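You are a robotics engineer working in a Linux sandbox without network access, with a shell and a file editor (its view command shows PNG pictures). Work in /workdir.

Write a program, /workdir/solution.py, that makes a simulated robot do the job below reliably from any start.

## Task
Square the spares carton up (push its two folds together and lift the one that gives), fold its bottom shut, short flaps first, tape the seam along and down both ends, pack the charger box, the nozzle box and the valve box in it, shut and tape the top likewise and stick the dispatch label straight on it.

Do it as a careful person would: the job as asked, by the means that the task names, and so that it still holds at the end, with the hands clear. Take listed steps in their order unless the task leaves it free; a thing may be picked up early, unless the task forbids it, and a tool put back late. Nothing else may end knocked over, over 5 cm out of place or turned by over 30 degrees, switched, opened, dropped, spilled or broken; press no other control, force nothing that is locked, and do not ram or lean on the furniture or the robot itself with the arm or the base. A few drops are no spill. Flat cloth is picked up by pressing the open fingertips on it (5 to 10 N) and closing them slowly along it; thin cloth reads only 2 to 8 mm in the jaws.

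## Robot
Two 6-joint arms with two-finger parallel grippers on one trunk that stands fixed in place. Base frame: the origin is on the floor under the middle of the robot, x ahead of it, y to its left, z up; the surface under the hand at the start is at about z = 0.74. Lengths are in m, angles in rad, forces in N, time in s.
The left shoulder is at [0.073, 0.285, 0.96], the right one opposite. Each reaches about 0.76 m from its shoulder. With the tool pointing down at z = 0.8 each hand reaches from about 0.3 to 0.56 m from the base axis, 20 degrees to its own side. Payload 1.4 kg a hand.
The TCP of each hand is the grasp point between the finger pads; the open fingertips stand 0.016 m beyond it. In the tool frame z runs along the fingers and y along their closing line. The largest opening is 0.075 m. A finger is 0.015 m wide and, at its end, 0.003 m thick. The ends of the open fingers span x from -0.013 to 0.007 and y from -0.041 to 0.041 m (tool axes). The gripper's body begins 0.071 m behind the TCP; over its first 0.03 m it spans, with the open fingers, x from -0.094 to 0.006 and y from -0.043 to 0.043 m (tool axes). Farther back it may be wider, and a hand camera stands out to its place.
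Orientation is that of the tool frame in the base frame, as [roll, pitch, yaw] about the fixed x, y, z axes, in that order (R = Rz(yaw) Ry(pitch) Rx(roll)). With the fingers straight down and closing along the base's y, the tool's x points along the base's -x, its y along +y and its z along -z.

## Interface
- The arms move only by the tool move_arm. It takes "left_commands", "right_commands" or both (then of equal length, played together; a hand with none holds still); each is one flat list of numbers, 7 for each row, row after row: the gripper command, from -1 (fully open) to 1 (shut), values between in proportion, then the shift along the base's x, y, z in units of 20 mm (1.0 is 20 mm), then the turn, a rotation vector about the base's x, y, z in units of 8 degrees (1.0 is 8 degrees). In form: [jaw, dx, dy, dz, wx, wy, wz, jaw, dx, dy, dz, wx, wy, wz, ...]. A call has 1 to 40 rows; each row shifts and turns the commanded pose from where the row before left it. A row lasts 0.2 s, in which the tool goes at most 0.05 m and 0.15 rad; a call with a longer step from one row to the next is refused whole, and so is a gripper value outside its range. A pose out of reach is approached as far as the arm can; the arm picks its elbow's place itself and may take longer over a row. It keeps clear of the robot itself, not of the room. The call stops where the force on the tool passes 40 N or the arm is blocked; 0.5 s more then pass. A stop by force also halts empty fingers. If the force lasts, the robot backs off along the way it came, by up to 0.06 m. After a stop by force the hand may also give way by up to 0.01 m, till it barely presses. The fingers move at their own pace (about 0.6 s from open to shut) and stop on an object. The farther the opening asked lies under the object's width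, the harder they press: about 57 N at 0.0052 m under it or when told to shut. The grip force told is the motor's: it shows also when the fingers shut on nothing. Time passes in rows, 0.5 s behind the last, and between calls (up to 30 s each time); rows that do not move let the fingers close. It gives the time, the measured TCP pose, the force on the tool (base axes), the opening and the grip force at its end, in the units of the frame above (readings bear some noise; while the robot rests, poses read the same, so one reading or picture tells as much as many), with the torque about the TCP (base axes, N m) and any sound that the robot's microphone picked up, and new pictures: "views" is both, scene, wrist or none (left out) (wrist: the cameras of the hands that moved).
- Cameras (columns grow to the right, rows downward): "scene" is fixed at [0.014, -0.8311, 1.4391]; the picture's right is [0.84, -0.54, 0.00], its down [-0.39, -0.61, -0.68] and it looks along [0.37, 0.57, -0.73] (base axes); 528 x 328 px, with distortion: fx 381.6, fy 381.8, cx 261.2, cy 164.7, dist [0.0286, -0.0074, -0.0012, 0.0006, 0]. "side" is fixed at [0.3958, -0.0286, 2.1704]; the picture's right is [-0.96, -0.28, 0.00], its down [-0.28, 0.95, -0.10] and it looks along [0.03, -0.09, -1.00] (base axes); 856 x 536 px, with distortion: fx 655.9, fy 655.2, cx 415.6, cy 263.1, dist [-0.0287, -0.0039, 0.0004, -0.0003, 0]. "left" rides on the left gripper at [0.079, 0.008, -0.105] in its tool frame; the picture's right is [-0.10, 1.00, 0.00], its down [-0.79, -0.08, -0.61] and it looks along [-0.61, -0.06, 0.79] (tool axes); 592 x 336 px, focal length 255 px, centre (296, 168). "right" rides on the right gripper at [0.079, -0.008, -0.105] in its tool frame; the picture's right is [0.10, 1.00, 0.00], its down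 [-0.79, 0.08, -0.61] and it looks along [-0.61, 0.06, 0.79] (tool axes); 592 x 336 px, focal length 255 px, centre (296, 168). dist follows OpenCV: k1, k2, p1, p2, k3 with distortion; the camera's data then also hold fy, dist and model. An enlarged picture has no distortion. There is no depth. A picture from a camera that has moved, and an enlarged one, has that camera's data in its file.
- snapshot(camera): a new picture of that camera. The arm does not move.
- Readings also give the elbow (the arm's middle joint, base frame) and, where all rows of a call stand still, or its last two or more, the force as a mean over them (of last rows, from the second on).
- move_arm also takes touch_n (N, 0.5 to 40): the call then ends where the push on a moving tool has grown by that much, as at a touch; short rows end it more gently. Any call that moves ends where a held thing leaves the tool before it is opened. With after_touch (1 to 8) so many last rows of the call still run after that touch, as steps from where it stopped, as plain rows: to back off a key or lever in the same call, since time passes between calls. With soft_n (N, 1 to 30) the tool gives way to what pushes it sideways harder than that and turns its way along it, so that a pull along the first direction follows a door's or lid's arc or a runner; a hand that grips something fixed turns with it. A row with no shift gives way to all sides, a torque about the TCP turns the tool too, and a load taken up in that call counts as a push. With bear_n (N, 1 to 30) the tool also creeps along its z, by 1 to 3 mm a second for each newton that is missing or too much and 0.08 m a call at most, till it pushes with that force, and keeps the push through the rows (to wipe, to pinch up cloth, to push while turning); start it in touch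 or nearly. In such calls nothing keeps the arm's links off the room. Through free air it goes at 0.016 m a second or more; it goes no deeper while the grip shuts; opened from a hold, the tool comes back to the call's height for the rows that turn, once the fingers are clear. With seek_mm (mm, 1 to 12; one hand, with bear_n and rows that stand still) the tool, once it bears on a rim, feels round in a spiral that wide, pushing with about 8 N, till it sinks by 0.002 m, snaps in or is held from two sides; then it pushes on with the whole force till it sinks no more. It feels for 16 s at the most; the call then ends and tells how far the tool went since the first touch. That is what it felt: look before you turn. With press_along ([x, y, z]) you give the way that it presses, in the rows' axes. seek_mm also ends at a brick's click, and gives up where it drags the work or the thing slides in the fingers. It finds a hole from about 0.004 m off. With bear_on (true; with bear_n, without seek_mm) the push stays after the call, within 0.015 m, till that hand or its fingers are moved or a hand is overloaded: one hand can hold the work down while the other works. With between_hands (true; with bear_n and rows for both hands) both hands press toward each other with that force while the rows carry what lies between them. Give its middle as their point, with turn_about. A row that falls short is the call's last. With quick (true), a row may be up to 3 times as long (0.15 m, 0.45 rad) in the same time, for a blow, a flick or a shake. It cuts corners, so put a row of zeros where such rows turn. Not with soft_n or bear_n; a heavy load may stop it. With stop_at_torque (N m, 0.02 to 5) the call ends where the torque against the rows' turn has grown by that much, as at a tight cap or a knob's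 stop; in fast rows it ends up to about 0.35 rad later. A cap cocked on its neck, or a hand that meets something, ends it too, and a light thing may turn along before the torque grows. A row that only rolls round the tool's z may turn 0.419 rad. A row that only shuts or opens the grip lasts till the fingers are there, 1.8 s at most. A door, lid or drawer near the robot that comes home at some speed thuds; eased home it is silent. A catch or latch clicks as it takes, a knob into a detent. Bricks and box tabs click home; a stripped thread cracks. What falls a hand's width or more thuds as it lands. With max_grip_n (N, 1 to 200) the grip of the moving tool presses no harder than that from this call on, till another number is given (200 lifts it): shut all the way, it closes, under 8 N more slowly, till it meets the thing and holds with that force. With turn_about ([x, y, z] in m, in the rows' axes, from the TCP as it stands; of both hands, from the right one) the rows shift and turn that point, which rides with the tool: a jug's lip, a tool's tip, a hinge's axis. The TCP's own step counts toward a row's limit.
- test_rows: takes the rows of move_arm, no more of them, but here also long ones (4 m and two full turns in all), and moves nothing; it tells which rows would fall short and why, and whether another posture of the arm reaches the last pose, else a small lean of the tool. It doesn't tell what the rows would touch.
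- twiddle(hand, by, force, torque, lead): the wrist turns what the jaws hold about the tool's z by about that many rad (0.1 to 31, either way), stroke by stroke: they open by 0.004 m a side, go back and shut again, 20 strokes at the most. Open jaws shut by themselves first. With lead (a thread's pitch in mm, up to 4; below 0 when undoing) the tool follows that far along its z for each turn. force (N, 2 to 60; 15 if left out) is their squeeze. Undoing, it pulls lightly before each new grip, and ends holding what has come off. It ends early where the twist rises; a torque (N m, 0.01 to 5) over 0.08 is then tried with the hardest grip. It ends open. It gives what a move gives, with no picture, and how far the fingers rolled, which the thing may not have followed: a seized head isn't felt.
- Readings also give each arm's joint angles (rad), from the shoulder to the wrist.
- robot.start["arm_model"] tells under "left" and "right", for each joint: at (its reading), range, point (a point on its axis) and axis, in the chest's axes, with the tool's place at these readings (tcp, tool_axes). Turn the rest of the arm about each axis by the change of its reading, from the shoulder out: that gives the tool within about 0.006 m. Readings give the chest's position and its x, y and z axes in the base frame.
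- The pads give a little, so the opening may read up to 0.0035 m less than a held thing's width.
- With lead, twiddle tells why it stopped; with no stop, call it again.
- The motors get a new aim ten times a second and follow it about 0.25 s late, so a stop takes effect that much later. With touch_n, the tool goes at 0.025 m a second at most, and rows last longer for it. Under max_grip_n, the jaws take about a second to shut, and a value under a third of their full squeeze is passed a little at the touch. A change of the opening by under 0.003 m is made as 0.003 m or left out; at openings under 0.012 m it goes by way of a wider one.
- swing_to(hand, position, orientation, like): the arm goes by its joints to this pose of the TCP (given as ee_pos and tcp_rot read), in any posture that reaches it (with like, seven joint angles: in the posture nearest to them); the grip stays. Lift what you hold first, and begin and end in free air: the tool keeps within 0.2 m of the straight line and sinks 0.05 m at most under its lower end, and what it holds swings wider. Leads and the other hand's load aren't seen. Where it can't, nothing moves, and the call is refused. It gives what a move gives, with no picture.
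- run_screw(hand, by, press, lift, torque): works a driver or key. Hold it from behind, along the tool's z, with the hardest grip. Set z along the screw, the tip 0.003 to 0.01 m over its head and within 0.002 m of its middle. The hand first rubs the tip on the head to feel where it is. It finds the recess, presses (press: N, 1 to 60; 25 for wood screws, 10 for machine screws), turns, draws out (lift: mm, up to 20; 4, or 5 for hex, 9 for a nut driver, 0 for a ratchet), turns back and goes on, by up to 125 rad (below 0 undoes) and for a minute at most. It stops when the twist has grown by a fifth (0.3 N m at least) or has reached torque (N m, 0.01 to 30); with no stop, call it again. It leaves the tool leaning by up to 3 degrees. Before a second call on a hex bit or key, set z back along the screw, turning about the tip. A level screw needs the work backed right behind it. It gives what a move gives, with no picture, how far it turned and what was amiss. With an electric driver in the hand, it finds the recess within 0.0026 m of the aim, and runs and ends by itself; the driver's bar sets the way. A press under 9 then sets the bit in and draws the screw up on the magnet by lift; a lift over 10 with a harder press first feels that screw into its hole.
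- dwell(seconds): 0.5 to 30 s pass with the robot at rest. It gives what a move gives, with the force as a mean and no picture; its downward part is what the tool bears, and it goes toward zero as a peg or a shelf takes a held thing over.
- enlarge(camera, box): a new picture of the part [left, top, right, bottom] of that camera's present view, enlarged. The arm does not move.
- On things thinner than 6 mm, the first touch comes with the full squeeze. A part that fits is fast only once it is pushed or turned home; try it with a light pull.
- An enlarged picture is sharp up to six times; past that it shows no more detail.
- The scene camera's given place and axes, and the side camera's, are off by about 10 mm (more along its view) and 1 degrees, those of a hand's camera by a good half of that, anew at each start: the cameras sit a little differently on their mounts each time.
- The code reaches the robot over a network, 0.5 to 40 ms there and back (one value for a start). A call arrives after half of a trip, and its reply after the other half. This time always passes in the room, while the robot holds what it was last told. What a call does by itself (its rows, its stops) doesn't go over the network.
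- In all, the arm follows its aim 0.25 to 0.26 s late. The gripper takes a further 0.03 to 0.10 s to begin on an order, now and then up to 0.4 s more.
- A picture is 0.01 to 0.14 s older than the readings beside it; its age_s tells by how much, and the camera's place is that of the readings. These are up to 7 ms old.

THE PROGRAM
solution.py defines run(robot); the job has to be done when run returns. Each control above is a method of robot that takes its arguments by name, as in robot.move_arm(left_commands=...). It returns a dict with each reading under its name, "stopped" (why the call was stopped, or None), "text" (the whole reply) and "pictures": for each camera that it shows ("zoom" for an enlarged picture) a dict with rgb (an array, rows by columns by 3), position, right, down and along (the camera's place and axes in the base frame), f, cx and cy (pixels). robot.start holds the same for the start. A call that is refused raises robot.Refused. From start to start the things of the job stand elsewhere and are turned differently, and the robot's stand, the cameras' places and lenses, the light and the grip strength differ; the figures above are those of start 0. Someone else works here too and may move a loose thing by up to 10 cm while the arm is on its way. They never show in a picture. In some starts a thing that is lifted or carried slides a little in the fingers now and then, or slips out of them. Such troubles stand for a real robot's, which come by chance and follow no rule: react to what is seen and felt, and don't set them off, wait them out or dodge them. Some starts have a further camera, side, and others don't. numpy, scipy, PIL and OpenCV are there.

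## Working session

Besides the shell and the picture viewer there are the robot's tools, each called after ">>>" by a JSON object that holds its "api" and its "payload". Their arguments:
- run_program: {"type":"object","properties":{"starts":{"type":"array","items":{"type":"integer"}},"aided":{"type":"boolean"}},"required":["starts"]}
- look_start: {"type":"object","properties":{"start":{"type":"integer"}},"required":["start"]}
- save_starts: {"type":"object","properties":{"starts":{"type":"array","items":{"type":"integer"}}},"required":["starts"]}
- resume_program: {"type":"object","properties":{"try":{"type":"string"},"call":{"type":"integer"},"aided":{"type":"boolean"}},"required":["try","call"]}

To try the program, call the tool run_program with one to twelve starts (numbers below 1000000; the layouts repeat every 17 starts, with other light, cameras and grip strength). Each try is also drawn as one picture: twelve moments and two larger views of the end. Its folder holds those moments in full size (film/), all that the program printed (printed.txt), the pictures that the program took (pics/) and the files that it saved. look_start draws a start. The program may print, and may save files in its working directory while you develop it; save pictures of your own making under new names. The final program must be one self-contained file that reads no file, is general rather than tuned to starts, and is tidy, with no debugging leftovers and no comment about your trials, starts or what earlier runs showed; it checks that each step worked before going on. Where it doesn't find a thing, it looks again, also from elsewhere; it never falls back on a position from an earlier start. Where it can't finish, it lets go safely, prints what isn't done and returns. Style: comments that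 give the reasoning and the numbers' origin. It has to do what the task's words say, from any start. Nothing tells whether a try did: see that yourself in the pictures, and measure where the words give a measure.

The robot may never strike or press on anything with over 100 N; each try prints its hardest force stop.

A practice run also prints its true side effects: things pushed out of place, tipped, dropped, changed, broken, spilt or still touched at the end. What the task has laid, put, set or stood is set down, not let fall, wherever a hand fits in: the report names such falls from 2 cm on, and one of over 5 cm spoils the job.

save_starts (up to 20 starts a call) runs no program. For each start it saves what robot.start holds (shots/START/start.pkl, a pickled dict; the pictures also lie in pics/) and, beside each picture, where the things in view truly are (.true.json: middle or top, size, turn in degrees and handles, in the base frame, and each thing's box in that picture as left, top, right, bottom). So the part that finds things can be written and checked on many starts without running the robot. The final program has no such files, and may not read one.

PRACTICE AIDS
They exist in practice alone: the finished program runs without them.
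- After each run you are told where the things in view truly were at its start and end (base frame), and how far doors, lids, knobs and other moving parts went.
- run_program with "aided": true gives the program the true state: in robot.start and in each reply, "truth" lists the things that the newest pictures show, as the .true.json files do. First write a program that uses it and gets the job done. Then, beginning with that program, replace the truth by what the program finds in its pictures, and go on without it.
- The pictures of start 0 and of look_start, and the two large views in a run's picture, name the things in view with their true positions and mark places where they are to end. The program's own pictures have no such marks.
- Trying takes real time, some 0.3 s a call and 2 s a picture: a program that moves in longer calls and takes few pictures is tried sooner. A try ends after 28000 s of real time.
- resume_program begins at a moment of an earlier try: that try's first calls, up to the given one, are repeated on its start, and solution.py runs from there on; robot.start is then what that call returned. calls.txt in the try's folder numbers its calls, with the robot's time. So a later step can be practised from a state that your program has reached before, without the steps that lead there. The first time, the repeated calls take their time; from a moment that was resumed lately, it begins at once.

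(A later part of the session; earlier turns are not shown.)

```bash
cd /workdir; cat src/e_look.py
```

```text
# ---------------------------------------------------------------------------------------------
# Keeping track of the bench
# ---------------------------------------------------------------------------------------------

PARKED = vec(-0.3, -1.0, 2.2, 1.3, 1.57, 0)     # drawn back over its own mount, out of the fixed cameras' way
BODY = [Block((-0.04, 0, 1.1), np.eye(3), (0.16, 0.16, 0.9)), Block((0.055, 0, 0.87), np.eye(3), (0.23, 0.91, 0.05))]   # pole and plate
# Till the bench has been seen, the arms stay above anything low on it, and off its far part where tall things stand.
UNSEEN = [Block((0.5, 0, TABLE), np.eye(3), (0.6, 2, 0.2)), Block((0.9, 0, 0.8), np.eye(3), (0.72, 2, 0.6))]
NEAR_SPREAD = dict(x=0.02, y=0.02, yaw=8)
LOOSE = ("gun", *BOXES)


class Bench:
    """The robot, its cameras, and where everything is believed to be."""

    def __init__(self, robot):
        self.rig = Rig(robot)
        self.arms = self.rig.arms
        pictures = robot.start["pictures"]
        self.errors = {name: self.arms[name].error if name in HANDS else np.zeros(6) for name in pictures}
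        self.gains = {name: np.ones(3) for name in pictures}        # these take out each camera's colour cast
        self.first = {name: View(name, picture, self) for name, picture in pictures.items()}
        self.things, self.unseen, self.table_edges = {}, UNSEEN, None
        self.packed, self.taped = [], 0     # the boxes in the carton, and how many seams are taped
        self.taken = None                   # what a hand has taken up: its name, the hand, where it lay, and the pick
        self.maybe = []                     # other values that the carton may have, should the present step go wrong
        self.gun_home = self.gun_left = None
        self.label = None                   # the left hand's grasp on the label while it has it
        self.stuck, self.rubbed = 0, False  # on which side of the seam the label lies, and whether it is rubbed down

    def other(self, hand):
        return self.arms[HANDS[hand == "left"]]

    def blocks(self, *without):
        return BODY + self.unseen + [b for name, values in self.things.items() if name not in without for b in obstacle(name, values)]

    def travel(self, hand, goal, *without, **options):
        self.rig.travel(hand, goal, self.blocks(*without), **options)

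    def park(self, *hands):
        for hand in hands:
            if norm(self.arms[hand].aim - PARKED) > 0.1:
                self.travel(hand, PARKED)

    def room(self, points, *without):
        """The least gap from each set of points to the things on the bench."""
        spheres = np.concatenate([points, 0 * points[..., :1]], -1)
        return np.min([block.gap(spheres).min(-1) for block in self.blocks(*without)], axis=0)

    def on_table(self, points):
        """How far inside the table's edges each point lies."""
        return -(points[..., :2] @ self.table_edges[:, :2].T + self.table_edges[:, 2]).max(-1)

    def eases(self, hand, ways, *without, touched=(), beside=None):
        """How well a hand can take each of these waypoints: 1 with 0.3 rad and 15 mm to spare, below 0 not at all.
        Its fingertips may touch the blocks in touched; the other hand takes the waypoints in beside meanwhile."""
        arm, other = self.arms[hand], self.other(hand)
        q, spare = map(np.array, zip(*map(arm.joints, ways)))
        strain = vec(*[norm(arm.give(posture) @ way.push) if way.push.any() else 0 for posture, way in zip(q, ways)])
        ease = np.minimum(arm.ease(q, spare) / 0.3, 1 - (strain - 0.7 * STRAIN) / STRAIN * 1.5)
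        if ease.max() < -0.3:
            return ease - 3
        gap = self.rig.clearance(hand, q, self.blocks(*without), ways[0].jaw, touched)
        if beside:
            gap = np.minimum(gap, sphere_gap(arm.bulk(ways), other.bulk(beside)) - 0.015)       # both arms stray
        return np.minimum(np.minimum(ease, gap / 0.015), 1) - 3 * (ease < -0.3)

    def comfort(self, *arguments, **options):
        return self.eases(*arguments, **options).min()

    def plan_turns(self, hand, path, options, cartons, beside=None):
        """Tool axes for each waypoint of path(axes), from the options [(cost, axes)], so that the hand has room beside
        the carton (as it is at each waypoint) and turns little. Gives them, and the least ease on the way."""
        costs, axes = map(np.array, zip(*options))
        paths = [path([R] * len(cartons)) for R in axes]
        apart = np.arccos(np.clip((np.einsum("aij,bij->ab", axes, axes) - 1) / 2, -1, 1))
        total, eases, before = np.zeros(len(axes)), [], []
        for i, carton in enumerate(cartons):
            eases.append(self.eases(hand, [p[i] for p in paths], "carton", touched=carton.blocks(), beside=beside and beside[i] and [beside[i]]))
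            through = total + 0.5 * apart + 3 * apart ** 2
            before.append(through.argmin(1))
            total = through.min(1) + costs + (1 - eases[-1]) ** 2
        chosen = [total.argmin()]
        for links in before[:0:-1]:
            chosen.insert(0, links[chosen[0]])
        return axes[chosen], min(ease[i] for ease, i in zip(eases, chosen))

    @staticmethod
    def choose(score, options):
        """Of the options (each with its cost first), the one that scores best after its cost, and its score."""
        best, best_score, best_net = None, -np.inf, -np.inf
        for cost, *option in sorted(options, key=lambda o: o[0]):
            if 1 - cost <= best_net:
                break
            value = score(*option)
            if value - cost > best_net:
                best, best_score, best_net = option, value, value - cost
        return best, best_score

    def snap(self, hand):
        """A picture from a hand's camera. It is older than its readings, so the arm has to be at rest."""
        for _ in range(3):
            before = self.arms[hand].q
            picture = self.rig.call("snapshot", camera=hand)["pictures"][hand]
            if np.abs(self.arms[hand].q - before).max() < 0.002:
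                break
            self.rig.call("dwell", seconds=0.5)
        return View(hand, picture, self)

    def zooms(self, point, radius):
        """Enlarged pictures round a point, from each fixed camera that has it in view."""
        views = []
        for name, view in self.first.items():
            uv = view.project(point)
            if name not in HANDS and ((uv > 0) & (uv < view.size)).all():
                half = min(view.f * radius / norm(point - view.place) / view.size[1], 0.5) * view.size
                uv = np.clip(uv, half, view.size - half)
                reply = self.rig.call("enlarge", camera=name, box=[int(v) for v in (*(uv - half), *(uv + half))])
                views.append(View(name, reply["pictures"]["zoom"], self))
        return views

    def vantages(self, hand, target, distances, heights=(45, 60, 78)):
        """Free postures in which the hand's camera has the target in the upper part of its picture, above the fingers."""
        arm, camera = self.arms[hand], self.first[hand]
        postures = []
        for distance in distances:
            for height in heights:
                for around in range(0, 360, 20):
                    sight = heading(around) * cos(height) - Z * sin(height)
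                    for roll in range(-90, 91, 30):
                        R = frame(sight, heading(around - 90)) @ turn(Z, roll) @ turn(X, -8) @ camera.axes.T
                        q, spare = arm.joints(Way(target - sight * distance - R @ camera.place, R))
                        if arm.ease(q, spare) > 0.1 and abs(q[0]) < 1.5:
                            postures.append(q)
        postures = np.reshape(postures, (-1, 6))
        postures = postures[self.rig.clearance(hand, postures, self.blocks()) > 0.035]
        if not len(postures):
            raise Trouble(f"the {hand} hand finds no place to look from")
        return postures

    def look(self, hand, target, distance=0.3, count=1, heights=(45, 60, 78), side=np.zeros(3)):
        """Pictures of the target from count places: the handiest one (on this side), and then others well apart from it."""
        arm = self.arms[hand]
        postures = self.vantages(hand, target, (distance, distance * 1.25), heights)
        p, R, _ = arm.true(postures)
        sights = unit(target - p - R @ self.first[hand].place)
        views, cost = [], 8 * np.maximum(sights @ side, -0.6)
        for _ in range(count):
            best = np.argmin(cost + norm(postures - arm.aim))
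            self.travel(hand, postures[best])
            views.append(self.snap(hand))
            cost += 8 * np.maximum(0, 0.6 - norm(sights - sights[best]))
        return views

    def find_flat(self, views):
        """The flat carton: a tan rectangle whose upper layer has its slots 35 mm from the middle, toward the left fold."""
        size = (LENGTH + WIDTH, LONG_WALL + 2 * FLAP)
        score, x, y, yaw = rectangles(views, "card in any light", TABLE + 0.008, size, 0.03, wanted=1)[0]
        return flat_carton(x, y, yaw) if score > 0.35 else None

    def slots_first(self, views, values):
        """The flat carton's values, turned by half a turn if its slots lie on the other side."""
        carton, dark = Carton(values), []
        for along in (-0.035, 0.035):
            points = carton.centre + Z * 0.006 + np.outer(np.r_[-0.12:-0.06:8j, 0.06:0.12:8j], carton.w) + carton.u * along
            lines = points[:, None] + np.linspace(-0.012, 0.012, 25)[:, None] * carton.u
            shades = np.vstack([sample(np.float32(v.rgb[..., 0]), v.project(lines[v.sees(points)])) for v in views])
            dark.append(np.mean(1 - shades.min(1) / (np.median(shades, axis=1) + 1)))
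        return dict(values, yaw=wrap(values["yaw"] + 180 * (dark[1] > dark[0])))

    def balance(self, views, carton):
        """Set each camera's gains so that the flat carton shows in the same colour to all."""
        points = Carton(carton).points()
        for camera in {view.camera for view in views}:
            pixels = [(view.rgb, view.project(points[view.sees(points)]).astype(int)) for view in views if view.camera == camera]
            colours = np.vstack([rgb[uv[:, 1], uv[:, 0]] + 1.0 for rgb, uv in pixels])
            if len(colours) > 100:
                self.gains[camera] = np.clip(CARD / np.median(colours / colours[:, 1:2], axis=0), 0.8, 1.25)

    def calibrate(self):
        """Find the errors of both arms and all cameras, with the flat carton as the target."""
        self.park(*HANDS)
        middle = vec(0.45, -0.2, TABLE)
        views = self.zooms(middle, 1.0)
        carton = self.find_flat(views) or self.find_flat(views + self.look("right", middle, 0.4, 3))
        if not carton:
            raise Trouble("the flat carton was not found")
        middle = Carton(carton).centre
        self.park(*HANDS)
        views = self.zooms(middle, 0.3)
        for hand in HANDS[::-1]:
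            # Twelve postures as unlike as can be show each joint's error to about 2 mm at the fingers.
            postures = self.vantages(hand, middle, (0.28, 0.36, 0.44), (38, 50, 65, 80))
            chosen = [postures[np.argmin(norm(postures - self.arms[hand].aim))]]
            while len(chosen) < 12:
                chosen.append(postures[np.argmax(np.min([norm((postures - q) * vec(2, 1.5, 1, 1, 1, 0.7)) for q in chosen], 0))])
            while chosen:
                self.travel(hand, chosen.pop(np.argmin(norm(chosen - self.arms[hand].aim))))
                views.append(self.snap(hand))
            self.park(hand)
        self.balance(views, carton)
        spread = dict(x=0.03, y=0.03, yaw=6, **{v.camera: ERROR_SPREAD if v.camera in HANDS else FIXED_SPREAD for v in views})
        for reaches in ((0.05, 0.04, 0.025, 0.012), (0.05, 0.025, 0.012, 0.006, 0.004, 0.003)):
            carton = fit(views, carton_model, dict(carton, **{name: 0 * e for name, e in self.errors.items()}), spread, reaches)
            support, carton = carton.support, self.slots_first(views, flat_carton(carton["x"], carton["y"], carton["yaw"]))
        return support, carton, views

    def candidates(self, name, views):
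        """Rough places at which a thing may be, from maps of its paint."""
        if name == "leaflet":
            return [search(views[::4], leaflet_model, dict(x=0.8, y=-0.2, yaw=0), 0.22, 35, 0.02)]
        if name == "gun":
            found = rectangles(views, "red", TABLE + 0.038, (0.126, 0.028), wanted=2)
            return [dict(zip("xy", vec(x, y, 0) - frame(-Z, heading(a)) @ HANDLE.centre), yaw=a)
                    for _, x, y, yaw in found for a in (yaw, yaw + 180)]
        if name == "feeder":
            found = rectangles(views, "white", TABLE + FEEDER[2], LABEL, wanted=4)
            return [dict(x=x, y=y, yaw=a) for _, x, y, yaw in found for a in (yaw, yaw + 180)]
        size, paint = BOXES[name]
        found = rectangles(views, paint, TABLE + size[2], size[:2], allowed=self.clear_of(name), wanted=4)
        return [dict(name=name, x=x, y=y, yaw=a) for _, x, y, yaw in found for a in (yaw, yaw + 90)]

    def clear_of(self, name):
        """The cells of the map that lie over the table and under no other thing."""
        points = np.dstack([PLAN, np.full(PLAN.shape[:2], TABLE + 0.07), np.zeros(PLAN.shape[:2])])
        gaps = [b.gap(points) for other in ("leaflet", "feeder", "gun") if other != name and other in self.things
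                for b in obstacle(other, self.things[other])]
        return (np.min(gaps + [self.on_table(PLAN)], 0) > 0.015)

    def find(self, name, views):
        """Find a thing anywhere in these views; None if nothing fits well."""
        for view in views:
            view.screens = BODY
        fits = [fit(views, MODELS[name], guess, NEAR_SPREAD) for guess in self.candidates(name, views)]
        best = max(fits, key=Fit.merit)
        return best if best.support > 0.35 and best.count > 25 else None

    def refit(self, name, views, *variants, **spread):
        """Bring a thing's values up to date, from the last ones or variants of them. If it was moved, it is sought 13 cm round.
        Gives whether it was found."""
        model, spread = MODELS[name], dict(NEAR_SPREAD, **spread)
        guesses = [dict(self.things[name], **variant) for variant in variants or [{}]]
        for view in views:
            view.screens = self.blocks(name)
        best = max((fit(views, model, guess, spread) for guess in guesses), key=Fit.merit)
        if best.support < 0.6 and best.seen > 20:
            best = max([best] + [fit(views, model, search(views, model, guess, 0.13, 40), spread) for guess in guesses], key=Fit.merit)
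        if name == "carton" and not best["lying"]:
            best = fit(views, model, self.read_flaps(views, best), dict(spread, shear=5 * (not best["sealed"])))
        if best.support > (0.3 if best.count > 100 else 0.4) and best.count > 20:
            self.things[name] = best
        return self.things[name] is best

    def read_flaps(self, views, values):
        """The carton's values with its upper flaps' angles measured by their free edges, which show even against other card."""
        angles = np.arange(-70, 126, 1.5)
        for name in FLAPS[::-1]:
            carton = Carton(values)
            _, along, _, length, _ = carton.wall(name)
            hinge, out, normal = carton.flap(name, angles[:, None])
            score, edge = -np.abs(angles - values[name]) / 12, out * (FLAP - 0.001)
            for view in views:
                screens, view.screens = view.screens, view.screens + carton.blocks(name)
                for side in (-1, 1):
                    ends = [hinge + normal * side * BOARD / 2 + along * s * (length / 2 - 0.002) for s in (-1, 1)]
                    score += view.contrast(ends[0] + edge, ends[1] + edge) + 0.3 * sum(view.contrast(end + 0.3 * edge, end + edge) for end in ends)
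                # Where a flap would show against the table or the room, the paint has to be card.
                face = hinge + (out * FLAP * 0.85)[:, None] + np.linspace(-0.45, 0.45, 16)[:, None] * along * length
                score -= (view.sees(face) * (1 - sample(view.paint("card"), view.project(face)))).sum(1)
                view.screens = screens
            if score.max() > 10:        # a flap that is hidden keeps its last value
                values = dict(values, **{name: angles[score.argmax()]})
        return values

    def centre(self, name):
        return np.mean([block.centre for block in obstacle(name, self.things[name])], axis=0)

    def glance(self, target, *hands):
        """A last look before a touch, from where the hands are: has somebody moved the target or a thing near it?
        Small changes of the target are taken over."""
        views = [self.snap(hand) for hand in hands] + self.zooms(self.centre(target), 0.3)
        near = [name for name in self.things if name in LOOSE and norm(self.centre(name) - self.centre(target)) < 0.45]
        for name in dict.fromkeys([target] + near):
            before = self.things[name]
            if not self.refit(name, views) and name == target:
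                raise Trouble(f"the {name} is not where it was")
            after, self.things[name] = self.things[name], self.things[name] if name == target else before
            shift = np.hypot(after["x"] - before["x"], after["y"] - before["y"])
            if shift > 0.015 or abs(after["yaw"] - before["yaw"]) > 12 if name == target else shift > 0.03 and after.count > 50:
                self.things[name] = after
                raise Trouble(f"the {name} was moved")

    def see_held(self, hand, grasp, parts):
        """Measure how a thing sits in the jaws: it can slide along them and turn about their closing line. Gives the grasp as it is."""
        def model(values):
            origin, axes = held(values)
            return parts(p + R @ origin, R @ axes)

        arm = self.arms[hand]
        views = [self.snap(hand)] + self.zooms(arm.here().p, 0.2)
        if not arm.holds():
            raise Trouble(f"the {hand} hand has lost its hold")
        p, R, _ = arm.true()
        for view in views:
            view.screens = self.blocks()
        spread = dict(slid=vec(0.015, 0.001, 0.008), turned=vec(0.02, 0.15, 0.02))
        best = max((fit(views, model, dict(grasp, slid=grasp["slid"] + X * d), spread) for d in (0, 0.02, 0.04, -0.02)), key=Fit.merit)
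        self.note_gun(best, views, hand)
        return best if best.support > 0.35 else grasp

    def refresh(self, *names):
        """Look for these things anew, each with the hand on its side."""
        for hand in HANDS:
            own = [name for name in names if (name == "gun") == (hand == "right")]
            for count in (2, 3):
                if own:
                    middle = np.mean([self.centre(name) for name in own], axis=0)
                    views = self.look(hand, middle, 0.32, count) + self.zooms(middle, 0.3)
                    own = [name for name in own if not self.refit(name, views)]
            for name in own:
                self.things[name] = self.find(name, views) or self.things[name]

    def find_table(self, views):
        """The table's edges: the hull of the large patches of its paint. The floor shows greenish here and there, in small ones."""
        for view in views:
            view.screens = BODY
        _, patch = cv2.connectedComponents(cv2.morphologyEx(np.uint8(plan_view(views, "table", TABLE)[0] > 0.7), cv2.MORPH_OPEN, np.ones((7, 7))))
        area = np.bincount(patch.ravel()) * CELL ** 2
        self.table_edges = ConvexHull(PLAN[(patch > 0) & (area[patch] > 0.04)]).equations

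    def survey(self):
        """Calibrate, then find the table's edge and everything on the table."""
        for enough in (0.7, 0.6, 0.5):      # a poor fit means that the carton was moved meanwhile, or that the light is bad
            support, carton, views = self.calibrate()
            self.note("calibrated", support, truth=False)
            if support > enough:
                break
        else:
            raise Trouble("the cameras could not be calibrated")
        self.things["carton"] = carton
        for view in views:
            view.maps.pop("robot", None)
        middle = Carton(carton).centre
        views = views[::2] + self.zooms(middle, 1.0)
        self.find_table(views)
        for hand, names, spots in (("right", ("leaflet", "gun"), [(0.45, -0.6), (0.65, -0.3)]),
                                   ("left", ("feeder", *BOXES), [(0.35, 0.12), (0.55, 0.15)])):
            for count in (1, 3):
                missing = [name for name in names if name not in self.things]
                if missing:
                    views += [v for spot in spots for v in self.look(hand, vec(*spot, TABLE), 0.36, count)]
                for name in missing:
                    found = self.find(name, views)
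                    if found:
                        self.things[name] = found
            self.park(hand)
        self.find_table(views)
        missing = [name for name in MODELS if name not in self.things]
        if missing:
            raise Trouble("not found: " + ", ".join(missing))
        self.unseen = []
```

```bash
cd /workdir; cat src/f_square.py
```

```text
# ---------------------------------------------------------------------------------------------
# Squaring the carton up
# ---------------------------------------------------------------------------------------------

WORK_YAW = -62          # with the seam at this bearing, the right arm can take the gun over both ends


class Squarer(Bench):
    """Pushes the carton about, opens it into a tube and stands that on end."""

    @property
    def carton(self):
        return Carton(self.things["carton"])

    def spot(self):
        """Where both arms work best: 0.4 m out and 0.2 m to the right, if the table's edge and the leaflet allow."""
        front = leaflet_front(self.things["leaflet"]).corners()[:, 0].min()
        return next((x for x in np.arange(min(0.40, front - 0.17), 0.5, 0.005) if self.on_table(vec(x, -0.2)) > 0.12), 0.5), -0.2

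    def see_carton(self, *variants, hands=HANDS, **spread):
        """Fit the carton anew from all cameras; these hands go where they see it well, and if need be both do."""
        middle = self.carton.centre
        for hands, count in ((hands, 1), (HANDS, 3)):
            views = [view for hand in hands for view in self.look(hand, middle, 0.36, count)]
            if self.refit("carton", views + [self.snap(hand) for hand in HANDS if hand not in hands] + self.zooms(middle, 0.3), *variants, **spread):
                self.maybe = []
                return
        raise Trouble("the carton is not as it should be")

    def pushes(self, goal):
        """Straight pushes on the carton's outline [(start, direction, length)], those first that bring it nearest to goal.

        It slides as a plate whose friction acts 0.14 m from its middle; the fingertip holds within 30 degrees of square."""
        carton, arm_of_friction = self.carton, 0.14
        flat = carton.shear < 10
        half = vec(LENGTH / 2 + WIDTH / 2 * flat + BOARD, LONG_WALL / 2 + FLAP if carton.lying else WIDTH / 2 + BOARD, 0)
        sides = [(side, np.cross(Z, side)) for side in (X, Y, -X, -Y) if flat or not carton.lying or side[0]]
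        # On a lying tube only the walls between the flaps are firm.
        reach = half * 0.8 if flat or not carton.lying else vec(0, LONG_WALL / 3, 0)
        starts, inward, ways = map(np.array, zip(*[(side * half + s * along * reach, -side, -turn(Z, carton.yaw + slant) @ side)
                                                   for side, along in sides for s in np.linspace(-1, 1, 7) for slant in (-25, 0, 25)]))
        rim = np.vstack([side * half + np.linspace(-1, 1, 9)[:, None] * np.cross(Z, side) * half for side in (X, Y, -X, -Y)])
        place, yaw = np.tile(vec(*carton.centre[:2], TABLE + 0.02), (len(ways), 1)), np.full(len(ways), np.radians(carton.yaw))
        allowed = min(0.012, self.room(place[0] + rim @ turn(Z, carton.yaw).T, "carton") - 0.002)
        found, alive = [], np.ones(len(ways), bool)

        def off():
            return np.hypot(norm(place[:, :2] - vec(goal["x"], goal["y"])), 0.2 * np.radians(wrap(np.degrees(yaw) - goal["yaw"])))

        before = off()
        for step in range(1, 15):
            axes = spin(Z, yaw)
            lever = np.cross(Z, (axes @ starts[..., None])[..., 0])
            force = ways - lever * ((lever * ways).sum(1) / (arm_of_friction ** 2 + norm(lever) ** 2))[:, None]
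            place, yaw = place + 0.01 * force, yaw + 0.01 * (lever * force).sum(1) / arm_of_friction ** 2
            alive &= (unit(force) * (axes @ inward[..., None])[..., 0]).sum(1) > cos(30)
            alive &= self.room(place[:, None] + rim @ np.swapaxes(axes, 1, 2), "carton") > allowed
            alive &= self.on_table(place) > min(0.11, self.on_table(carton.centre) - 0.003)
            after = off()
            found += [(after[i], i, 0.01 * step) for i in np.flatnonzero(alive & (after < before - 0.006))]
        height = TABLE if flat else carton.centre[2] - 0.03
        best = {i: length for _, i, length in sorted(found, reverse=True)}
        order = dict.fromkeys(i for _, i, _ in sorted(found))
        return [(vec(*carton.centre[:2], height) + turn(Z, carton.yaw) @ starts[i], ways[i], best[i]) for i in order]

    def shove(self, goal):
        """One push with a fingertip toward the goal; False if there is none that helps."""
        carton = self.carton

        def ways(R):
            before, end = tip_at(start - 0.022 * direction, R, 0), tip_at(start + (length - 0.004) * direction, R, 0, 1.5 * direction)
            return [before.back(0.05), before.shifted(Z * 0.006), before, end, end.shifted(-0.02 * direction).back(0.04)]

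        def score(hand, R):
            # A finger that leans into its way digs into the table, as friction swings it down.
            arm = self.arms[hand]
            give = arm.give(arm.joints(ways(R)[2])[0])[2]
            return min(self.comfort(hand, ways(R)[:3], "carton", touched=carton.blocks()), self.comfort(hand, ways(R)[3:], "carton"),
                       1 if start[2] > TABLE else 1.2 - give @ direction / give[2])

        for start, direction, length in self.pushes(goal)[:40]:
            options = [(tilt / 150 + abs(off) / 400 + abs(roll) / 400, hand, pointing(bearing(start - arm.mount) + off, tilt, roll))
                       for hand, arm in self.arms.items() for tilt in (0, 20, 45) for off in (-50, 0, 50) for roll in (-60, 0, 60)]
            (hand, R), ease = self.choose(score, options)
            if ease > 0.3 and (start - 0.022 * direction)[0] > self.table_edge + 0.01:
                break
        else:
            return False
        self.park(self.other(hand).name)
        self.travel(hand, ways(R)[0])
        self.rig.move(speed=0.08, **{hand: ways(R)[1]})
        self.rig.trim(hand)
        self.rig.move(speed=0.05, **{hand: ways(R)[2:]})
        moved = carton.centre + direction * length * 0.7
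        self.see_carton({}, dict(x=moved[0], y=moved[1]), hands=[hand])
        return True

    def clear_gun(self):
        """Get the tape gun out of the carton's way; gives whether it was moved."""
        raise NotImplementedError

    def bring(self, yaw, ease):
        """Push the carton to a place near the work spot, till ease(carton) says that the next step has room."""
        def score(goal):
            return min(ease(goal), self.room(goal.points(), "carton") / 0.02)

        if ease(self.carton) < 0.4:
            x, y = self.spot()
            places = [((abs(dx - 0.04) + abs(dy + 0.04)) * 2 + abs(twist) / 100, self.carton.but(x=x + dx, y=y + dy, yaw=yaw + twist))
                      for dx in (0.02, 0.04, 0.06) for dy in (0.04, 0, -0.04, -0.08, -0.12, -0.16) for twist in (-12, 0, 12)]
            (goal,), best = self.choose(score, places)
            if best < 0.7 and self.clear_gun():
                (goal,), best = self.choose(score, places)
            self.note("bring", goal.centre, goal.yaw, best, truth=False)
            for _ in range(12):
                if not self.shove(goal.values) or ease(self.carton) > 0.4:
                    break
        if ease(self.carton) < -0.2:
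            raise Trouble("the carton could not be pushed to a place with room")

    @staticmethod
    def squeeze(carton, steps, slide, lean, left_ahead, right_ahead):
        """Waypoints of both hands' shut fingertips at the two folds, for steps of (shear, force, share of the slide).

        The left one leans toward its fold and is pressed on the table as a stop. The right one stands upright
        and takes its fold up along the arc. Once the tube is well open, both slide it to the right. Then the right
        finger leans over its fold and bears down on it, so that friction on the table can take the left one's place."""
        u, w = carton.u, carton.w
        fold = vec(*carton.centre[:2], TABLE) - u * ((LENGTH + WIDTH * cos(carton.shear)) / 2 + 0.006)
        upright, left, right = frame(-Z, -w), [], []
        for shear, force, share in steps:
            shear = max(shear, carton.shear * (share == 0))
            at, wall, anchored, over = fold + u * slide * share, u * cos(shear) + Z * sin(shear), shear < 62, ramp(shear, 100, 30)
            R = turn(w, -lean - (45 - lean) * share) @ turn(u, left_ahead) @ upright
            left.append(tip_at(at - u * (0.005 + 0.008 * (force == 0)) + wall * 0.028 * (not anchored), R, 0, u * force - Z * (2 + 0.6 * force) * (anchored and force > 0)))
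            # The fold rides 8 to 20 mm up the finger's outer face, which flares by 15 degrees.
            face = turn(w, -15 - 20 * over) @ np.column_stack([u, Z])
            tip = WIDTH * wall + face @ vec(0.004, -min(0.008 + 0.00012 * shear, 0.02, WIDTH * sin(shear) - 0.003))
            R = turn(w, -20 * over) @ turn(u, right_ahead + 0.2 * min(shear, 90)) @ upright
            right.append(tip_at(at + u * (LENGTH + 0.002 + 0.024 * (force == 0)) + tip, R, 0, -u * force - Z * 5 * over * (force > 0)))
        return left, right

    def plan_squeeze(self, carton):
        """The slide and the hands' leans that suit this place best, and how well they do."""
        steps = [(0, 0, 0), (30, 1, 0), (65, 1, 0), (65, 1, 0.5), (65, 1, 1), (110, 1, 1)]

        def tube(slide, shear):
            x, y, _ = carton.centre + carton.u * (slide + WIDTH / 2 * (cos(shear) - cos(carton.shear)))
            return carton.but(x=x, y=y, shear=shear)

        def ways(*plan):
            return [[path[0].shifted(Z * 0.04)] + path for path in self.squeeze(carton, steps, *plan)]

        # The slide makes room for the tube to lean out over its left fold, and brings it to the work spot.
        room = {slide: self.room(tube(slide, 140).points(), "carton") / 0.02 for slide in np.arange(0, 0.15, 0.02)}
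        options = [(abs(tube(slide, 85).centre[1] - self.spot()[1]) * 3 + (35 - lean) / 60 + abs(ahead - 10) / 200, slide, lean, ahead)
                   for slide in room for lean in (35, 25, 15) for ahead in (10, 25, 40)]
        left, left_ease = self.choose(lambda s, *o: min(room[s], self.comfort("left", ways(s, *o, 0)[0], "carton")), options)
        right, right_ease = self.choose(lambda a: min(self.comfort("right", ways(*left, a)[1], "carton", beside=ways(*left, a)[0]),
                                                      self.comfort("right", self.squeeze(carton, [(142, 1, 1)], *left, a)[1], "carton")),
                                        [(abs(ahead - 10) / 200, ahead) for ahead in (-20, -5, 10, 25, 40)])
        return min(left_ease, right_ease), left + right, tube(left[0], 85)

    def square(self):
        """Push the folds together, lift the right one, and bend the tube past square so that it stays open."""
        def both(carton):
            ease, _, tube = self.plan_squeeze(carton)
            return min(ease, self.plan_rearing(tube)[0] - 0.2) if ease > 0 else ease

        self.bring(-85, both)
        carton, rig, left = self.carton, self.rig, self.arms["left"]
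        ease, plan, tube = self.plan_squeeze(carton)
        self.note("plan", np.array(plan), ease)

        def go(*steps, share=0, hands=HANDS, **options):
            ways = self.squeeze(carton, [(*step, share) for step in steps], *plan)
            rig.move(**{hand: way for hand, way in zip(HANDS, ways) if hand in hands}, **options)
            self.note(steps[-1], span())

        def span():
            return norm(left.tip() - self.arms["right"].tip())

        def starts(height):
            return {hand: way.shifted(Z * height) for hand, (way,) in zip(HANDS, self.squeeze(carton, [(0, 0, 0)], *plan))}

        self.park(*HANDS)
        for hand, way in starts(0.04).items():
            self.travel(hand, way)
        self.glance("carton", *HANDS)
        carton = self.carton
        self.maybe = [dict(values, shear=shear) for values in (carton.values, tube.values) for shear in (2.2, 30, 60, 85)]
        rig.move(speed=0.06, **starts(0.005))
        rig.trim(*HANDS)
        go((0, 2), (0, 5), speed=0.03)
        if left.miss()[2] > 0.006:
            raise Trouble("the left fingertip did not get down to the table")
        if carton.shear < 12:
            go((15, 12), speed=0.03, wait=0.4)
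            flat = span()
            # The creases give at 15 to 20 N. The soft wrists bear that only briefly, so it comes as a short push.
            for force in (26, 29, 32):
                go((15, 15), (15, force), (15, force), (18, 15), (24, 14), (30, 12), rate=60, wait=0.4)
                if span() < flat - 0.006:
                    break
                go((15, 12), speed=0.04)
            # With the fold up by 30 degrees, the fingertips are about 12 mm nearer to each other.
            if not 0.006 < flat - span() < 0.03:
                raise Trouble("the fold did not give")
        go((45, 8), (58, 5), (65, 4), speed=0.05)
        go((65, 4), (78, 3.5), (90, 3), (100, 2.5), (110, 2), share=1, speed=0.06)
        rig.move(left=[left.here().back(0.05), left.here().back(0.1).shifted(Z * 0.02 - carton.u * 0.03)])
        self.note("left off")
        self.park("left")
        # A crease keeps about 0.6 of the farthest bend.
        go((120, 1), (130, 0.7), (142, 0.5), share=1, hands=["right"], speed=0.05, wait=2)
        go((125, 0.1), (110, 0.1), (95, 0.1), (80, 0), share=1, hands=["right"], speed=0.07)
        rig.move(right=self.arms["right"].here().shifted(Z * 0.04 + carton.u * 0.03))
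        self.things["carton"] = tube.values
        self.see_carton({}, dict(shear=60), dict(shear=30), shear=15)
        if self.carton.shear < 70:
            raise Trouble("the tube did not stay open")

    @staticmethod
    def rearing(carton, goal, along, slant, lead):
        """The left hand's waypoints for taking the tube by its upper flap and rolling it onto its far end at goal:
        two that bring the open fingers round the flap, and those from the grip to the set-down.

        The fingers lie slanted on the flap, so that the roll is mostly one of the wrist. To keep the hand above the
        robot's plate, the flap is first bent up by lead degrees. Past 45 degrees the tube's foot would dig into the table
        if it were dragged, so the tube is carried clear, sagging on the crease, then set down and tipped upright."""
        tool = frame(vec(sin(slant), 0, -cos(slant)), -vec(cos(slant), 0, sin(slant)))
        foot = -vec(0, WIDTH / 2 + BOARD, carton.foot)
        first, last = (c.centre + c.axes @ foot for c in (carton, goal))
        sag = 9 + lead / 4

        def way(angle, lift, bend, jaw=0):
            share = min(angle / 75, 1)
            hinge, out, _ = carton.flap("far", -bend)
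            grip = (hinge + out * (FLAP - 0.019) + carton.u * along - first) @ carton.axes
            level = turn(Z, carton.yaw + share * wrap(goal.yaw - carton.yaw))
            return Way(first + share * (last - first) + Z * lift + level @ turn(X, 90 - angle) @ grip, level @ turn(X, 90 - angle - bend) @ tool, jaw)

        around = Way(way(0, 0, 0).p, way(0, 0, lead).R, 0.05)
        return [around.shifted(0.04 * turn(carton.u, -lead / 2) @ -carton.w), around, way(0, 0, lead, 0.03)] \
            + [way(angle, 0.035 * min(angle / 45, 1), np.interp(angle, (0, 50), (lead, sag))) for angle in range(15, 76, 10)] \
            + [way(75, 0, sag), way(83, 0, sag / 2), way(90, 0, 0)]

    def plan_rearing(self, carton):
        """The place to stand the tube at and the grip that suit it best, and how well they do."""
        x, y = self.spot()
        goals = [(abs(dx) * 4 + abs(dy) * 4 + abs(twist) / 50, carton.but(x=x + dx, y=y + dy, yaw=WORK_YAW + twist, lying=False))
                 for dx in (-0.02, 0, 0.02, 0.04) for dy in (-0.06, -0.03, 0) for twist in (-10, 0)]
        (goal,), _ = self.choose(lambda goal: min(1, self.room(goal.points(), "carton") / 0.03), goals)

        grips = [(abs(along + 0.04) * 3 + abs(slant - 58) / 100 + lead / 100, along, slant, lead)
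                 for along in (-0.04, -0.07) for slant in (45, 58, 70) for lead in (12, 25, 38)]
        grip, ease = self.choose(lambda *grip: self.comfort("left", self.rearing(carton, goal, *grip), "carton"), grips)
        return ease, goal, grip

    def stand_up(self):
        """Stand the open tube on its far end."""
        self.bring(-80, lambda carton: self.plan_rearing(carton)[0])
        rig, left = self.rig, self.arms["left"]
        ease, goal, grip = self.plan_rearing(self.carton)
        self.note("plan", np.array(grip), ease, goal.centre)
        self.park("right")
        self.travel("left", self.rearing(self.carton, goal, *grip)[0])
        self.glance("carton", "left")
        ways = self.rearing(self.carton, goal, *grip)
        self.maybe = [self.carton.values, goal.values, dict(self.carton.values, x=goal.values["x"], y=goal.values["y"], yaw=goal.yaw)]
        rig.move(speed=0.06, left=ways[:3])
        rig.grip("left", 0)
        if not left.holds():
            raise Trouble("the flap was missed")
        rig.move(speed=0.08, swivel=23, left=ways[3:-3])
        self.note("up", left.width)
        rig.move(speed=0.05, left=ways[-3:])
        self.things["carton"] = goal.values
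        rig.grip("left", 0.045)
        rig.move(speed=0.08, left=left.here().back(0.06).shifted(Z * 0.02))
        self.see_carton(shear=10)
```

```bash
cd /workdir; cat src/g_flaps.py src/z_job.py
```

```text
# ---------------------------------------------------------------------------------------------
# Folding the flaps
# ---------------------------------------------------------------------------------------------

SHORTS, LONGS = FLAPS[:2], FLAPS[2:]
LONG_ANGLES = [-18, 0, 8, 17, 28, 40, 52, 64, 77, 90, 70, 35]


def on_flap(carton, name, R, reach, along, force):
    """Fingertips on a flap's outer face, reach from its hinge and along (u or w) from its middle, pushing it shut."""
    hinge, out, normal = carton.flap(name)
    return tip_at(hinge + out * reach + carton.wall(name)[1] * along - normal * 0.008, R, 0, normal * force)


def hand_options(toward, tilt, roll=0, span=(15, 8, 20)):
    """Tool axes round a favourite bearing, tilt and roll, up to two spans from it, each with a cost for how far off it is."""
    steps = np.stack(np.meshgrid(*[np.arange(-2, 3)] * 3), -1).reshape(-1, 3)
    return [(0.03 * step @ step, pointing(*(step * span + (toward, tilt, roll)))) for step in steps]


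class Folder(Squarer):
    """Folds the upper flaps."""

    def press(self, **ways):
        """Take hands through waypoints that push. Creases differ in stiffness, and a fingertip that ran ahead of its flap
        would slide toward the hinge; so each push is corrected by how far the finger stays behind, before it goes on.
        A hand that pinches the carton holds against the pushes."""
        extra, shift = dict.fromkeys(ways, 0.0), dict.fromkeys(ways, np.zeros(3))
        for stage in zip(*ways.values()):
            for _ in range(3):
                goals = {hand: Way(way.p + shift[hand], way.R, way.jaw, self.arms[hand].bearable(unit(way.push) * max(norm(way.push) + extra[hand], 0.5)))
                         for hand, way in zip(ways, stage)}
                against = -sum(way.push for way in goals.values()) * vec(1, 1, 0)
                self.rig.move(speed=0.06, **goals, **{hand: arm.here(push=against) for hand, arm in self.arms.items() if arm.holds() and hand not in ways and not arm.weight})
                misses, lags = {hand: self.arms[hand].miss() + shift[hand] for hand in ways}, []
                for hand, miss in misses.items():
                    arm, along = self.arms[hand], unit(goals[hand].push)
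                    lags.append(-miss @ along)
                    extra[hand] = np.clip(extra[hand] + 0.7 * lags[-1] / (along @ arm.give(arm.q) @ along), -3, 5)
                    shift[hand] = np.clip(shift[hand] - 0.5 * (miss + along * lags[-1]), -0.012, 0.012)
                if max(map(norm, misses.values())) < 0.009:
                    break
            self.note(" .")
            if max(lags) > 0.025 or max(map(norm, misses.values())) > 0.035:
                raise Trouble("a flap is stuck")

    @staticmethod
    def pinch(carton, along, slant, facing):
        """Open fingers round the near flap's edge, slanted along it. They hold it a little outward, away from the short flaps' corners."""
        hinge, out, _ = carton.flap("near", -5)
        return Way(hinge + out * (FLAP - 0.016) + carton.u * along, frame(carton.u * sin(slant) - out * cos(slant), carton.u * facing), 0.045)

    def unpinch(self, hand):
        if self.arms[hand].holds():
            self.rig.move(**{hand: self.arms[hand].here()})
            self.rig.grip(hand, 0.045)
            self.rig.move(**{hand: self.arms[hand].here().back(0.04).shifted(Z * 0.03)})

    def come_to(self, angles, pinch=False, **jobs):
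        """Bring hands before their flaps, and give their waypoints for pushing the flaps through these angles and letting them back.
        A hand's job is its flap, contact(carton, axes, angle, pushing) that gives a waypoint, and the tool axes to choose from.
        An empty carton slides at under 1 N, so for a single push the other hand may first pinch the near flap."""
        peak, other = np.argmax(angles), self.other(next(iter(jobs)))

        def stages():
            # The angles are for an upright flap; one that leans begins from where it is. The tube turns square about its near wall meanwhile.
            first, wall = self.carton, self.carton.wall("near")[0]
            cartons = [first.but(shear=first.shear + (90 - first.shear) * ramp(i, 4, 6),
                                 **{name: a + first.values[name] * (1 - max(a, 0) / angles[peak]) * (i < peak) for name, _, _ in jobs.values()})
                       for i, a in enumerate(angles)]
            return [c.but(**dict(zip("xy", c.centre + wall - c.wall("near")[0]))) for c in cartons]

        def path(hand, turns):
            return [jobs[hand][1](carton, R, a, 0 < i <= peak) for i, (carton, R, a) in enumerate(zip(cartons, turns, angles))]

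        cartons, turns, goals = stages(), {}, {}
        beside = [other.here(0, other.push)] * 8 + [None] * len(angles) if other.push.any() else None
        for hand, (_, _, options) in jobs.items():
            turns[hand], ease = self.plan_turns(hand, lambda turns: path(hand, turns), options, cartons, beside)
            beside = path(hand, turns[hand])
            self.note("plan", hand, *dict.fromkeys("%d/%d" % (wrap(bearing(R[:, 2]) - self.carton.yaw), np.degrees(np.arccos(-R[2, 2]))) for R in turns[hand]), ease, truth=False)
            if ease < -0.5:
                raise Trouble(f"the {hand} hand has no room at the carton")
        if not other.push.any():
            self.park(hand)
        if pinch:
            grip, ease = self.choose(lambda *grip: self.comfort(other.name, [self.pinch(self.carton, *grip)] * len(angles), "carton", touched=self.carton.blocks(), beside=beside),
                                     [(0, other.side * along, -other.side * slant, facing) for along in (0.06, 0.09) for slant in range(-20, 61, 10) for facing in (1, -1)])
            self.note("pinch", grip, ease, truth=False)
            self.travel(other.name, self.pinch(self.carton, *grip).back(0.05))
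        for hand in jobs:
            self.travel(hand, path(hand, turns[hand])[0].back(0.02))
        self.glance("carton", *HANDS)
        cartons = stages()
        ways = {hand: path(hand, turns[hand]) for hand in jobs}
        self.rig.move(speed=0.06, **{hand: way[0] for hand, way in ways.items()}, **({other.name: self.pinch(self.carton, *grip)} if pinch else {}))
        self.rig.trim(*jobs)
        if pinch and self.rig.grip(other.name, 0) < 0.0012:
            raise Trouble("the near flap was missed")
        self.things["carton"] = cartons[peak].values
        return [way[1:] for way in ways.values()]

    def let_back(self, rests, **ways):
        """Hands let their flaps spring back to about the angles in rests, and leave."""
        self.rig.move(speed=0.06, **{hand: ways[hand] + [ways[hand][-1].back(0.04)] if hand in ways else arm.here() for hand, arm in self.arms.items()})
        self.things["carton"] = dict(self.carton.values, **rests)
        for hand in HANDS:
            self.unpinch(hand)
        self.see_carton(hands=[])

    def push_short(self, hand, depth):
        """Press the short flap on this hand's side to that angle; gives the waypoints for letting it back.

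        Till the first flap is in, the tube shears at a touch, and the flap's corner wedges against the held long flap.
        So that one is pushed close to the held wall at first, where the push has no lever to shear the tube with."""
        name, side, u, w = SHORTS[hand == "right"], self.arms[hand].side, self.carton.u, self.carton.w
        angles = [a for a in (-20, -3, 8, 18, 30, 43, 56, 70, 85, 100, 116, 132, 145) if a < depth - 6] + [depth]
        back = [a for a in (125, 100, 70) if a < depth]
        middle = -0.03 if depth < 100 else -0.012       # a finger that stays leaves room for the far flap
        first = middle if self.carton.sealed or self.carton.values[SHORTS[hand == "left"]] > 70 else -0.068

        def contact(carton, R, angle, pushing):
            reach, along = (np.interp(carton.values[name], (33, 85), ends) for ends in ((0.068, 0.062), (first, middle)))
            return on_flap(carton, name, R, reach, along, np.interp(angle, (0, 15, 150), (1, 3, 6)) * pushing)

        options = [(abs(ahead) / 60 + abs(lean - 30) / 200, turn(u, ahead) @ turn(w, side * lean) @ frame(-Z, facing * u))
                   for ahead in range(-6, 31, 6) for lean in range(-16, 49, 8) for facing in (1, -1)]
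        (ways,) = self.come_to(angles + back, pinch=True, **{hand: (name, contact, options)})
        self.press(**{hand: ways[:-len(back)]})
        return ways[-len(back):]

    def crease(self, hand):
        """Press a short flap far into the carton, so that it stays down: a crease keeps 0.65 of a bend beyond 15 degrees."""
        name = SHORTS[hand == "right"]
        back = self.push_short(hand, 156 + 2 * (self.carton.values[name] > 60))
        self.rig.call("dwell", seconds=3)
        self.let_back({name: 88}, **{hand: back})

    def long_job(self, hand):
        """The left hand works along the far flap, the right hand from in front of the near one."""
        name, yaw = LONGS[hand == "left"], self.carton.yaw

        def contact(carton, R, angle, pushing):
            return on_flap(carton, name, R, np.interp(carton.values[name], (40, 80), (0.074, 0.066)), self.arms[hand].side * 0.015,
                           np.interp(angle, (0, 15, 77, 90), (1, 3, 4, 7)) * pushing)

        return name, contact, hand_options(yaw + 8, 50, 0, (8, 7, 10)) if hand == "left" else hand_options(yaw + 125, 42)

    def fold_longs(self):
        """Fold both long flaps right down, at once so that the pushes cancel. Let go, they come half way back and keep the short flaps in."""
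        left, right = self.come_to(LONG_ANGLES, **{hand: self.long_job(hand) for hand in HANDS})
        self.press(left=left[:-2], right=right[:-2])
        self.rig.call("dwell", seconds=5)       # a crease that is held takes a little more set
        self.let_back(dict.fromkeys(LONGS, 50), left=left[-2:], right=right[-2:])

    def latch(self):
        """With boxes under it, the right short flap cannot be creased. It is held down till the far flap has come over it."""
        self.push_short("right", 92)
        self.unpinch("left")
        (ways,) = self.come_to(LONG_ANGLES, left=self.long_job("left"))
        self.press(left=ways[:7])
        self.things["carton"] = dict(self.carton.values, far=LONG_ANGLES[7])
        self.park("right")
        self.note("right off")
        self.press(left=ways[7:-2])
        self.let_back({"far": 50, "right end": 88}, left=ways[-2:])

    def shut(self):
        """Short flaps first, then the long ones, till those rest low enough for one hand to shut both."""
        def angle(name):
            return self.carton.values[name]

        # Long flaps jam on a short one that stands up by over 5 degrees.
        for hand in ("left", "left", "right") if self.packed else ("right", "left") * 2:
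            if angle(SHORTS[hand == "right"]) < 86.5 and angle("far") < 30:
                self.latch() if self.packed and hand == "right" else self.crease(hand)
        if min(map(angle, SHORTS)) < 75:
            raise Trouble("a short flap did not stay down")
        for _ in range(3):
            if min(map(angle, LONGS)) < 45:
                self.fold_longs()

    def hold_shut(self, beside):
        """The left hand's open fingertips come down astride the seam, shut both long flaps and keep them so.
        It leaves room for the right hand to come to the waypoint beside."""
        def stages():
            first = min(self.carton.values[name] for name in LONGS)
            return [self.carton.but(**dict.fromkeys(LONGS, angle)) for angle in np.linspace(first, 90, 5)[[0, 0, 1, 2, 3, 4]]]

        def path(turns):
            ways = []
            for i, (carton, R) in enumerate(zip(stages(), turns)):
                hinge, out, _ = carton.flap("far")
                jaw = np.clip(WIDTH + 0.13 * out @ carton.w, 0.05, OPEN)
                height = hinge[2] + out[2] * (WIDTH - jaw) / 2 / -(out @ carton.w) + 0.007 + 0.03 * (i == 0)
                ways.append(tip_at(vec(*carton.centre[:2], height) - carton.u * 0.07, R, jaw, -Z * (0, 1, 4, 6, 8, 11)[i]))
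            return ways

        options = [(tilt / 300, pointing(self.carton.yaw + off, tilt)) for off in (0, 8) for tilt in range(25, 66, 5)]
        turns, ease = self.plan_turns("left", path, options, stages(), [self.arms["right"].here(0)] * 5 + [beside])
        self.note("plan hold", *dict.fromkeys("%d/%d" % (wrap(bearing(R[:, 2]) - self.carton.yaw), np.degrees(np.arccos(-R[2, 2]))) for R in turns), ease, truth=False)
        self.travel("left", path(turns)[0])
        self.glance("carton", "left")
        self.rig.trim("left")
        self.press(left=path(turns)[1:])
        self.things["carton"] = stages()[-1].values
        self.glance("carton", "left")
        if self.arms["left"].tip()[2] > self.carton.top[2] + 0.012:
            raise Trouble("the long flaps are not shut")


# ---------------------------------------------------------------------------------------------
# The job
# ---------------------------------------------------------------------------------------------

class Job(Labeller):
    """Takes the steps in their order, and picks up again after a mishap."""

    def get_clear(self):
        """Both hands draw back, the right one first as the left may be steadying the carton. What is still carried is put back;
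        what has slipped out is sought under the hand."""
        self.rig.call("dwell", seconds=1.5)     # fingers that have lost their hold shut meanwhile
        name, hand, values, pick = self.taken or [None] * 4
        if name and not (self.arms[hand].weight and self.arms[hand].holds()):
            arm = self.arms[hand]
            x, y, _ = arm.here().p + arm.here().R @ arm.weight_at
            self.things[name], self.taken = dict(values, x=x, y=y), None
            arm.let_go()
        with suppress(Trouble):     # where they push against each other, both have to ease off at once
            self.rig.move(**{hand: Way(*arm.true()[:2]) for hand, arm in self.arms.items()})
        for arm in list(self.arms.values())[::-1]:
            with suppress(Trouble):
                if arm.holds() and not arm.weight:
                    self.rig.grip(arm.name, min(arm.width + 0.035, OPEN))
                self.rig.move(speed=0.06, **{arm.name: arm.here().back(0.03).shifted(Z * 0.025)})
        for arm in list(self.arms.values()) * 2:
            with suppress(Trouble):
                if not arm.weight:
                    self.park(arm.name)
        if self.taken:
            self.return_gun() if name == "gun" else self.put_box(hand, values, *pick[1:])
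            self.park(hand)

    def take_stock(self):
        """See how things stand after a mishap."""
        self.see_carton({}, *self.maybe, shear=10 * (not self.carton.sealed))
        for name in BOXES:
            if name in self.things and self.carton.sealed and not self.carton.lying and norm((self.centre(name) - self.carton.centre)[:2]) < 0.16:
                self.check_in(name)
        self.refresh(*[name for name in LOOSE if name in self.things])
        self.keep_home()

    def next_step(self):
        """What is to be done now, as things stand: the step and its arguments."""
        if self.unseen:
            return self.survey,
        carton = self.carton
        if carton.lying:
            return self.square if carton.shear < 70 else self.stand_up,
        if self.taped == 1 and not carton.sealed:
            return self.lay_down,
        if self.taped == 1 and len(self.packed) < len(BOXES):
            return self.pack_box, next(name for name in BOXES if name not in self.packed)
        if self.taped < 2:
            return self.seal if min(carton.values[name] for name in LONGS) > 42 else self.shut,
        if not self.stuck:
            return self.stick_label if self.label else self.take_label,
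        return None if self.rubbed else (self.rub_again,)

    def work(self, next_step):
        """Take steps till none is left. One that has been begun seven times will not work out any more."""
        begun = Counter()
        while step := next_step():
            key = step[0].__name__, *step[1:], self.taped
            begun[key] += 1
            if begun[key] > 6:
                return
            try:
                step[0](*step[1:])
                self.note("DONE", *key, truth=False)
            except Trouble as trouble:
                print(f"{key[0]}: {trouble}; looking again")
                for recovery in (self.get_clear, self.take_stock)[:1 if self.unseen else 2]:
                    with suppress(Trouble):
                        recovery()

    def finish(self):
        """Check the label, put the gun straight and draw both hands back; gives what is not done."""
        angle = None
        with suppress(Trouble):
            angle = self.label_angle() if self.stuck else None
        self.gun_tidy = not self.gun_home
        self.work(lambda: None if self.gun_tidy else (self.tidy_gun,))
        for hand in HANDS * 2:
            with suppress(Trouble):
                self.park(hand)
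        done = {"square the carton up": "carton" in self.things and self.carton.shear > 70, "shut and tape its bottom": self.taped > 0,
                **{"pack the " + name: name in self.packed for name in BOXES}, "shut and tape its top": self.taped > 1,
                "stick the label on straight": self.rubbed and angle is not None and abs(angle) < 5, "put the tape gun back": self.gun_tidy}
        return [what for what, is_done in done.items() if not is_done]


def run(robot):
    job = Job(robot)
    job.work(job.next_step)
    left_over = job.finish()
    print("Not done: " + "; ".join(left_over) if left_over else "The carton is packed, taped and labelled.")
```

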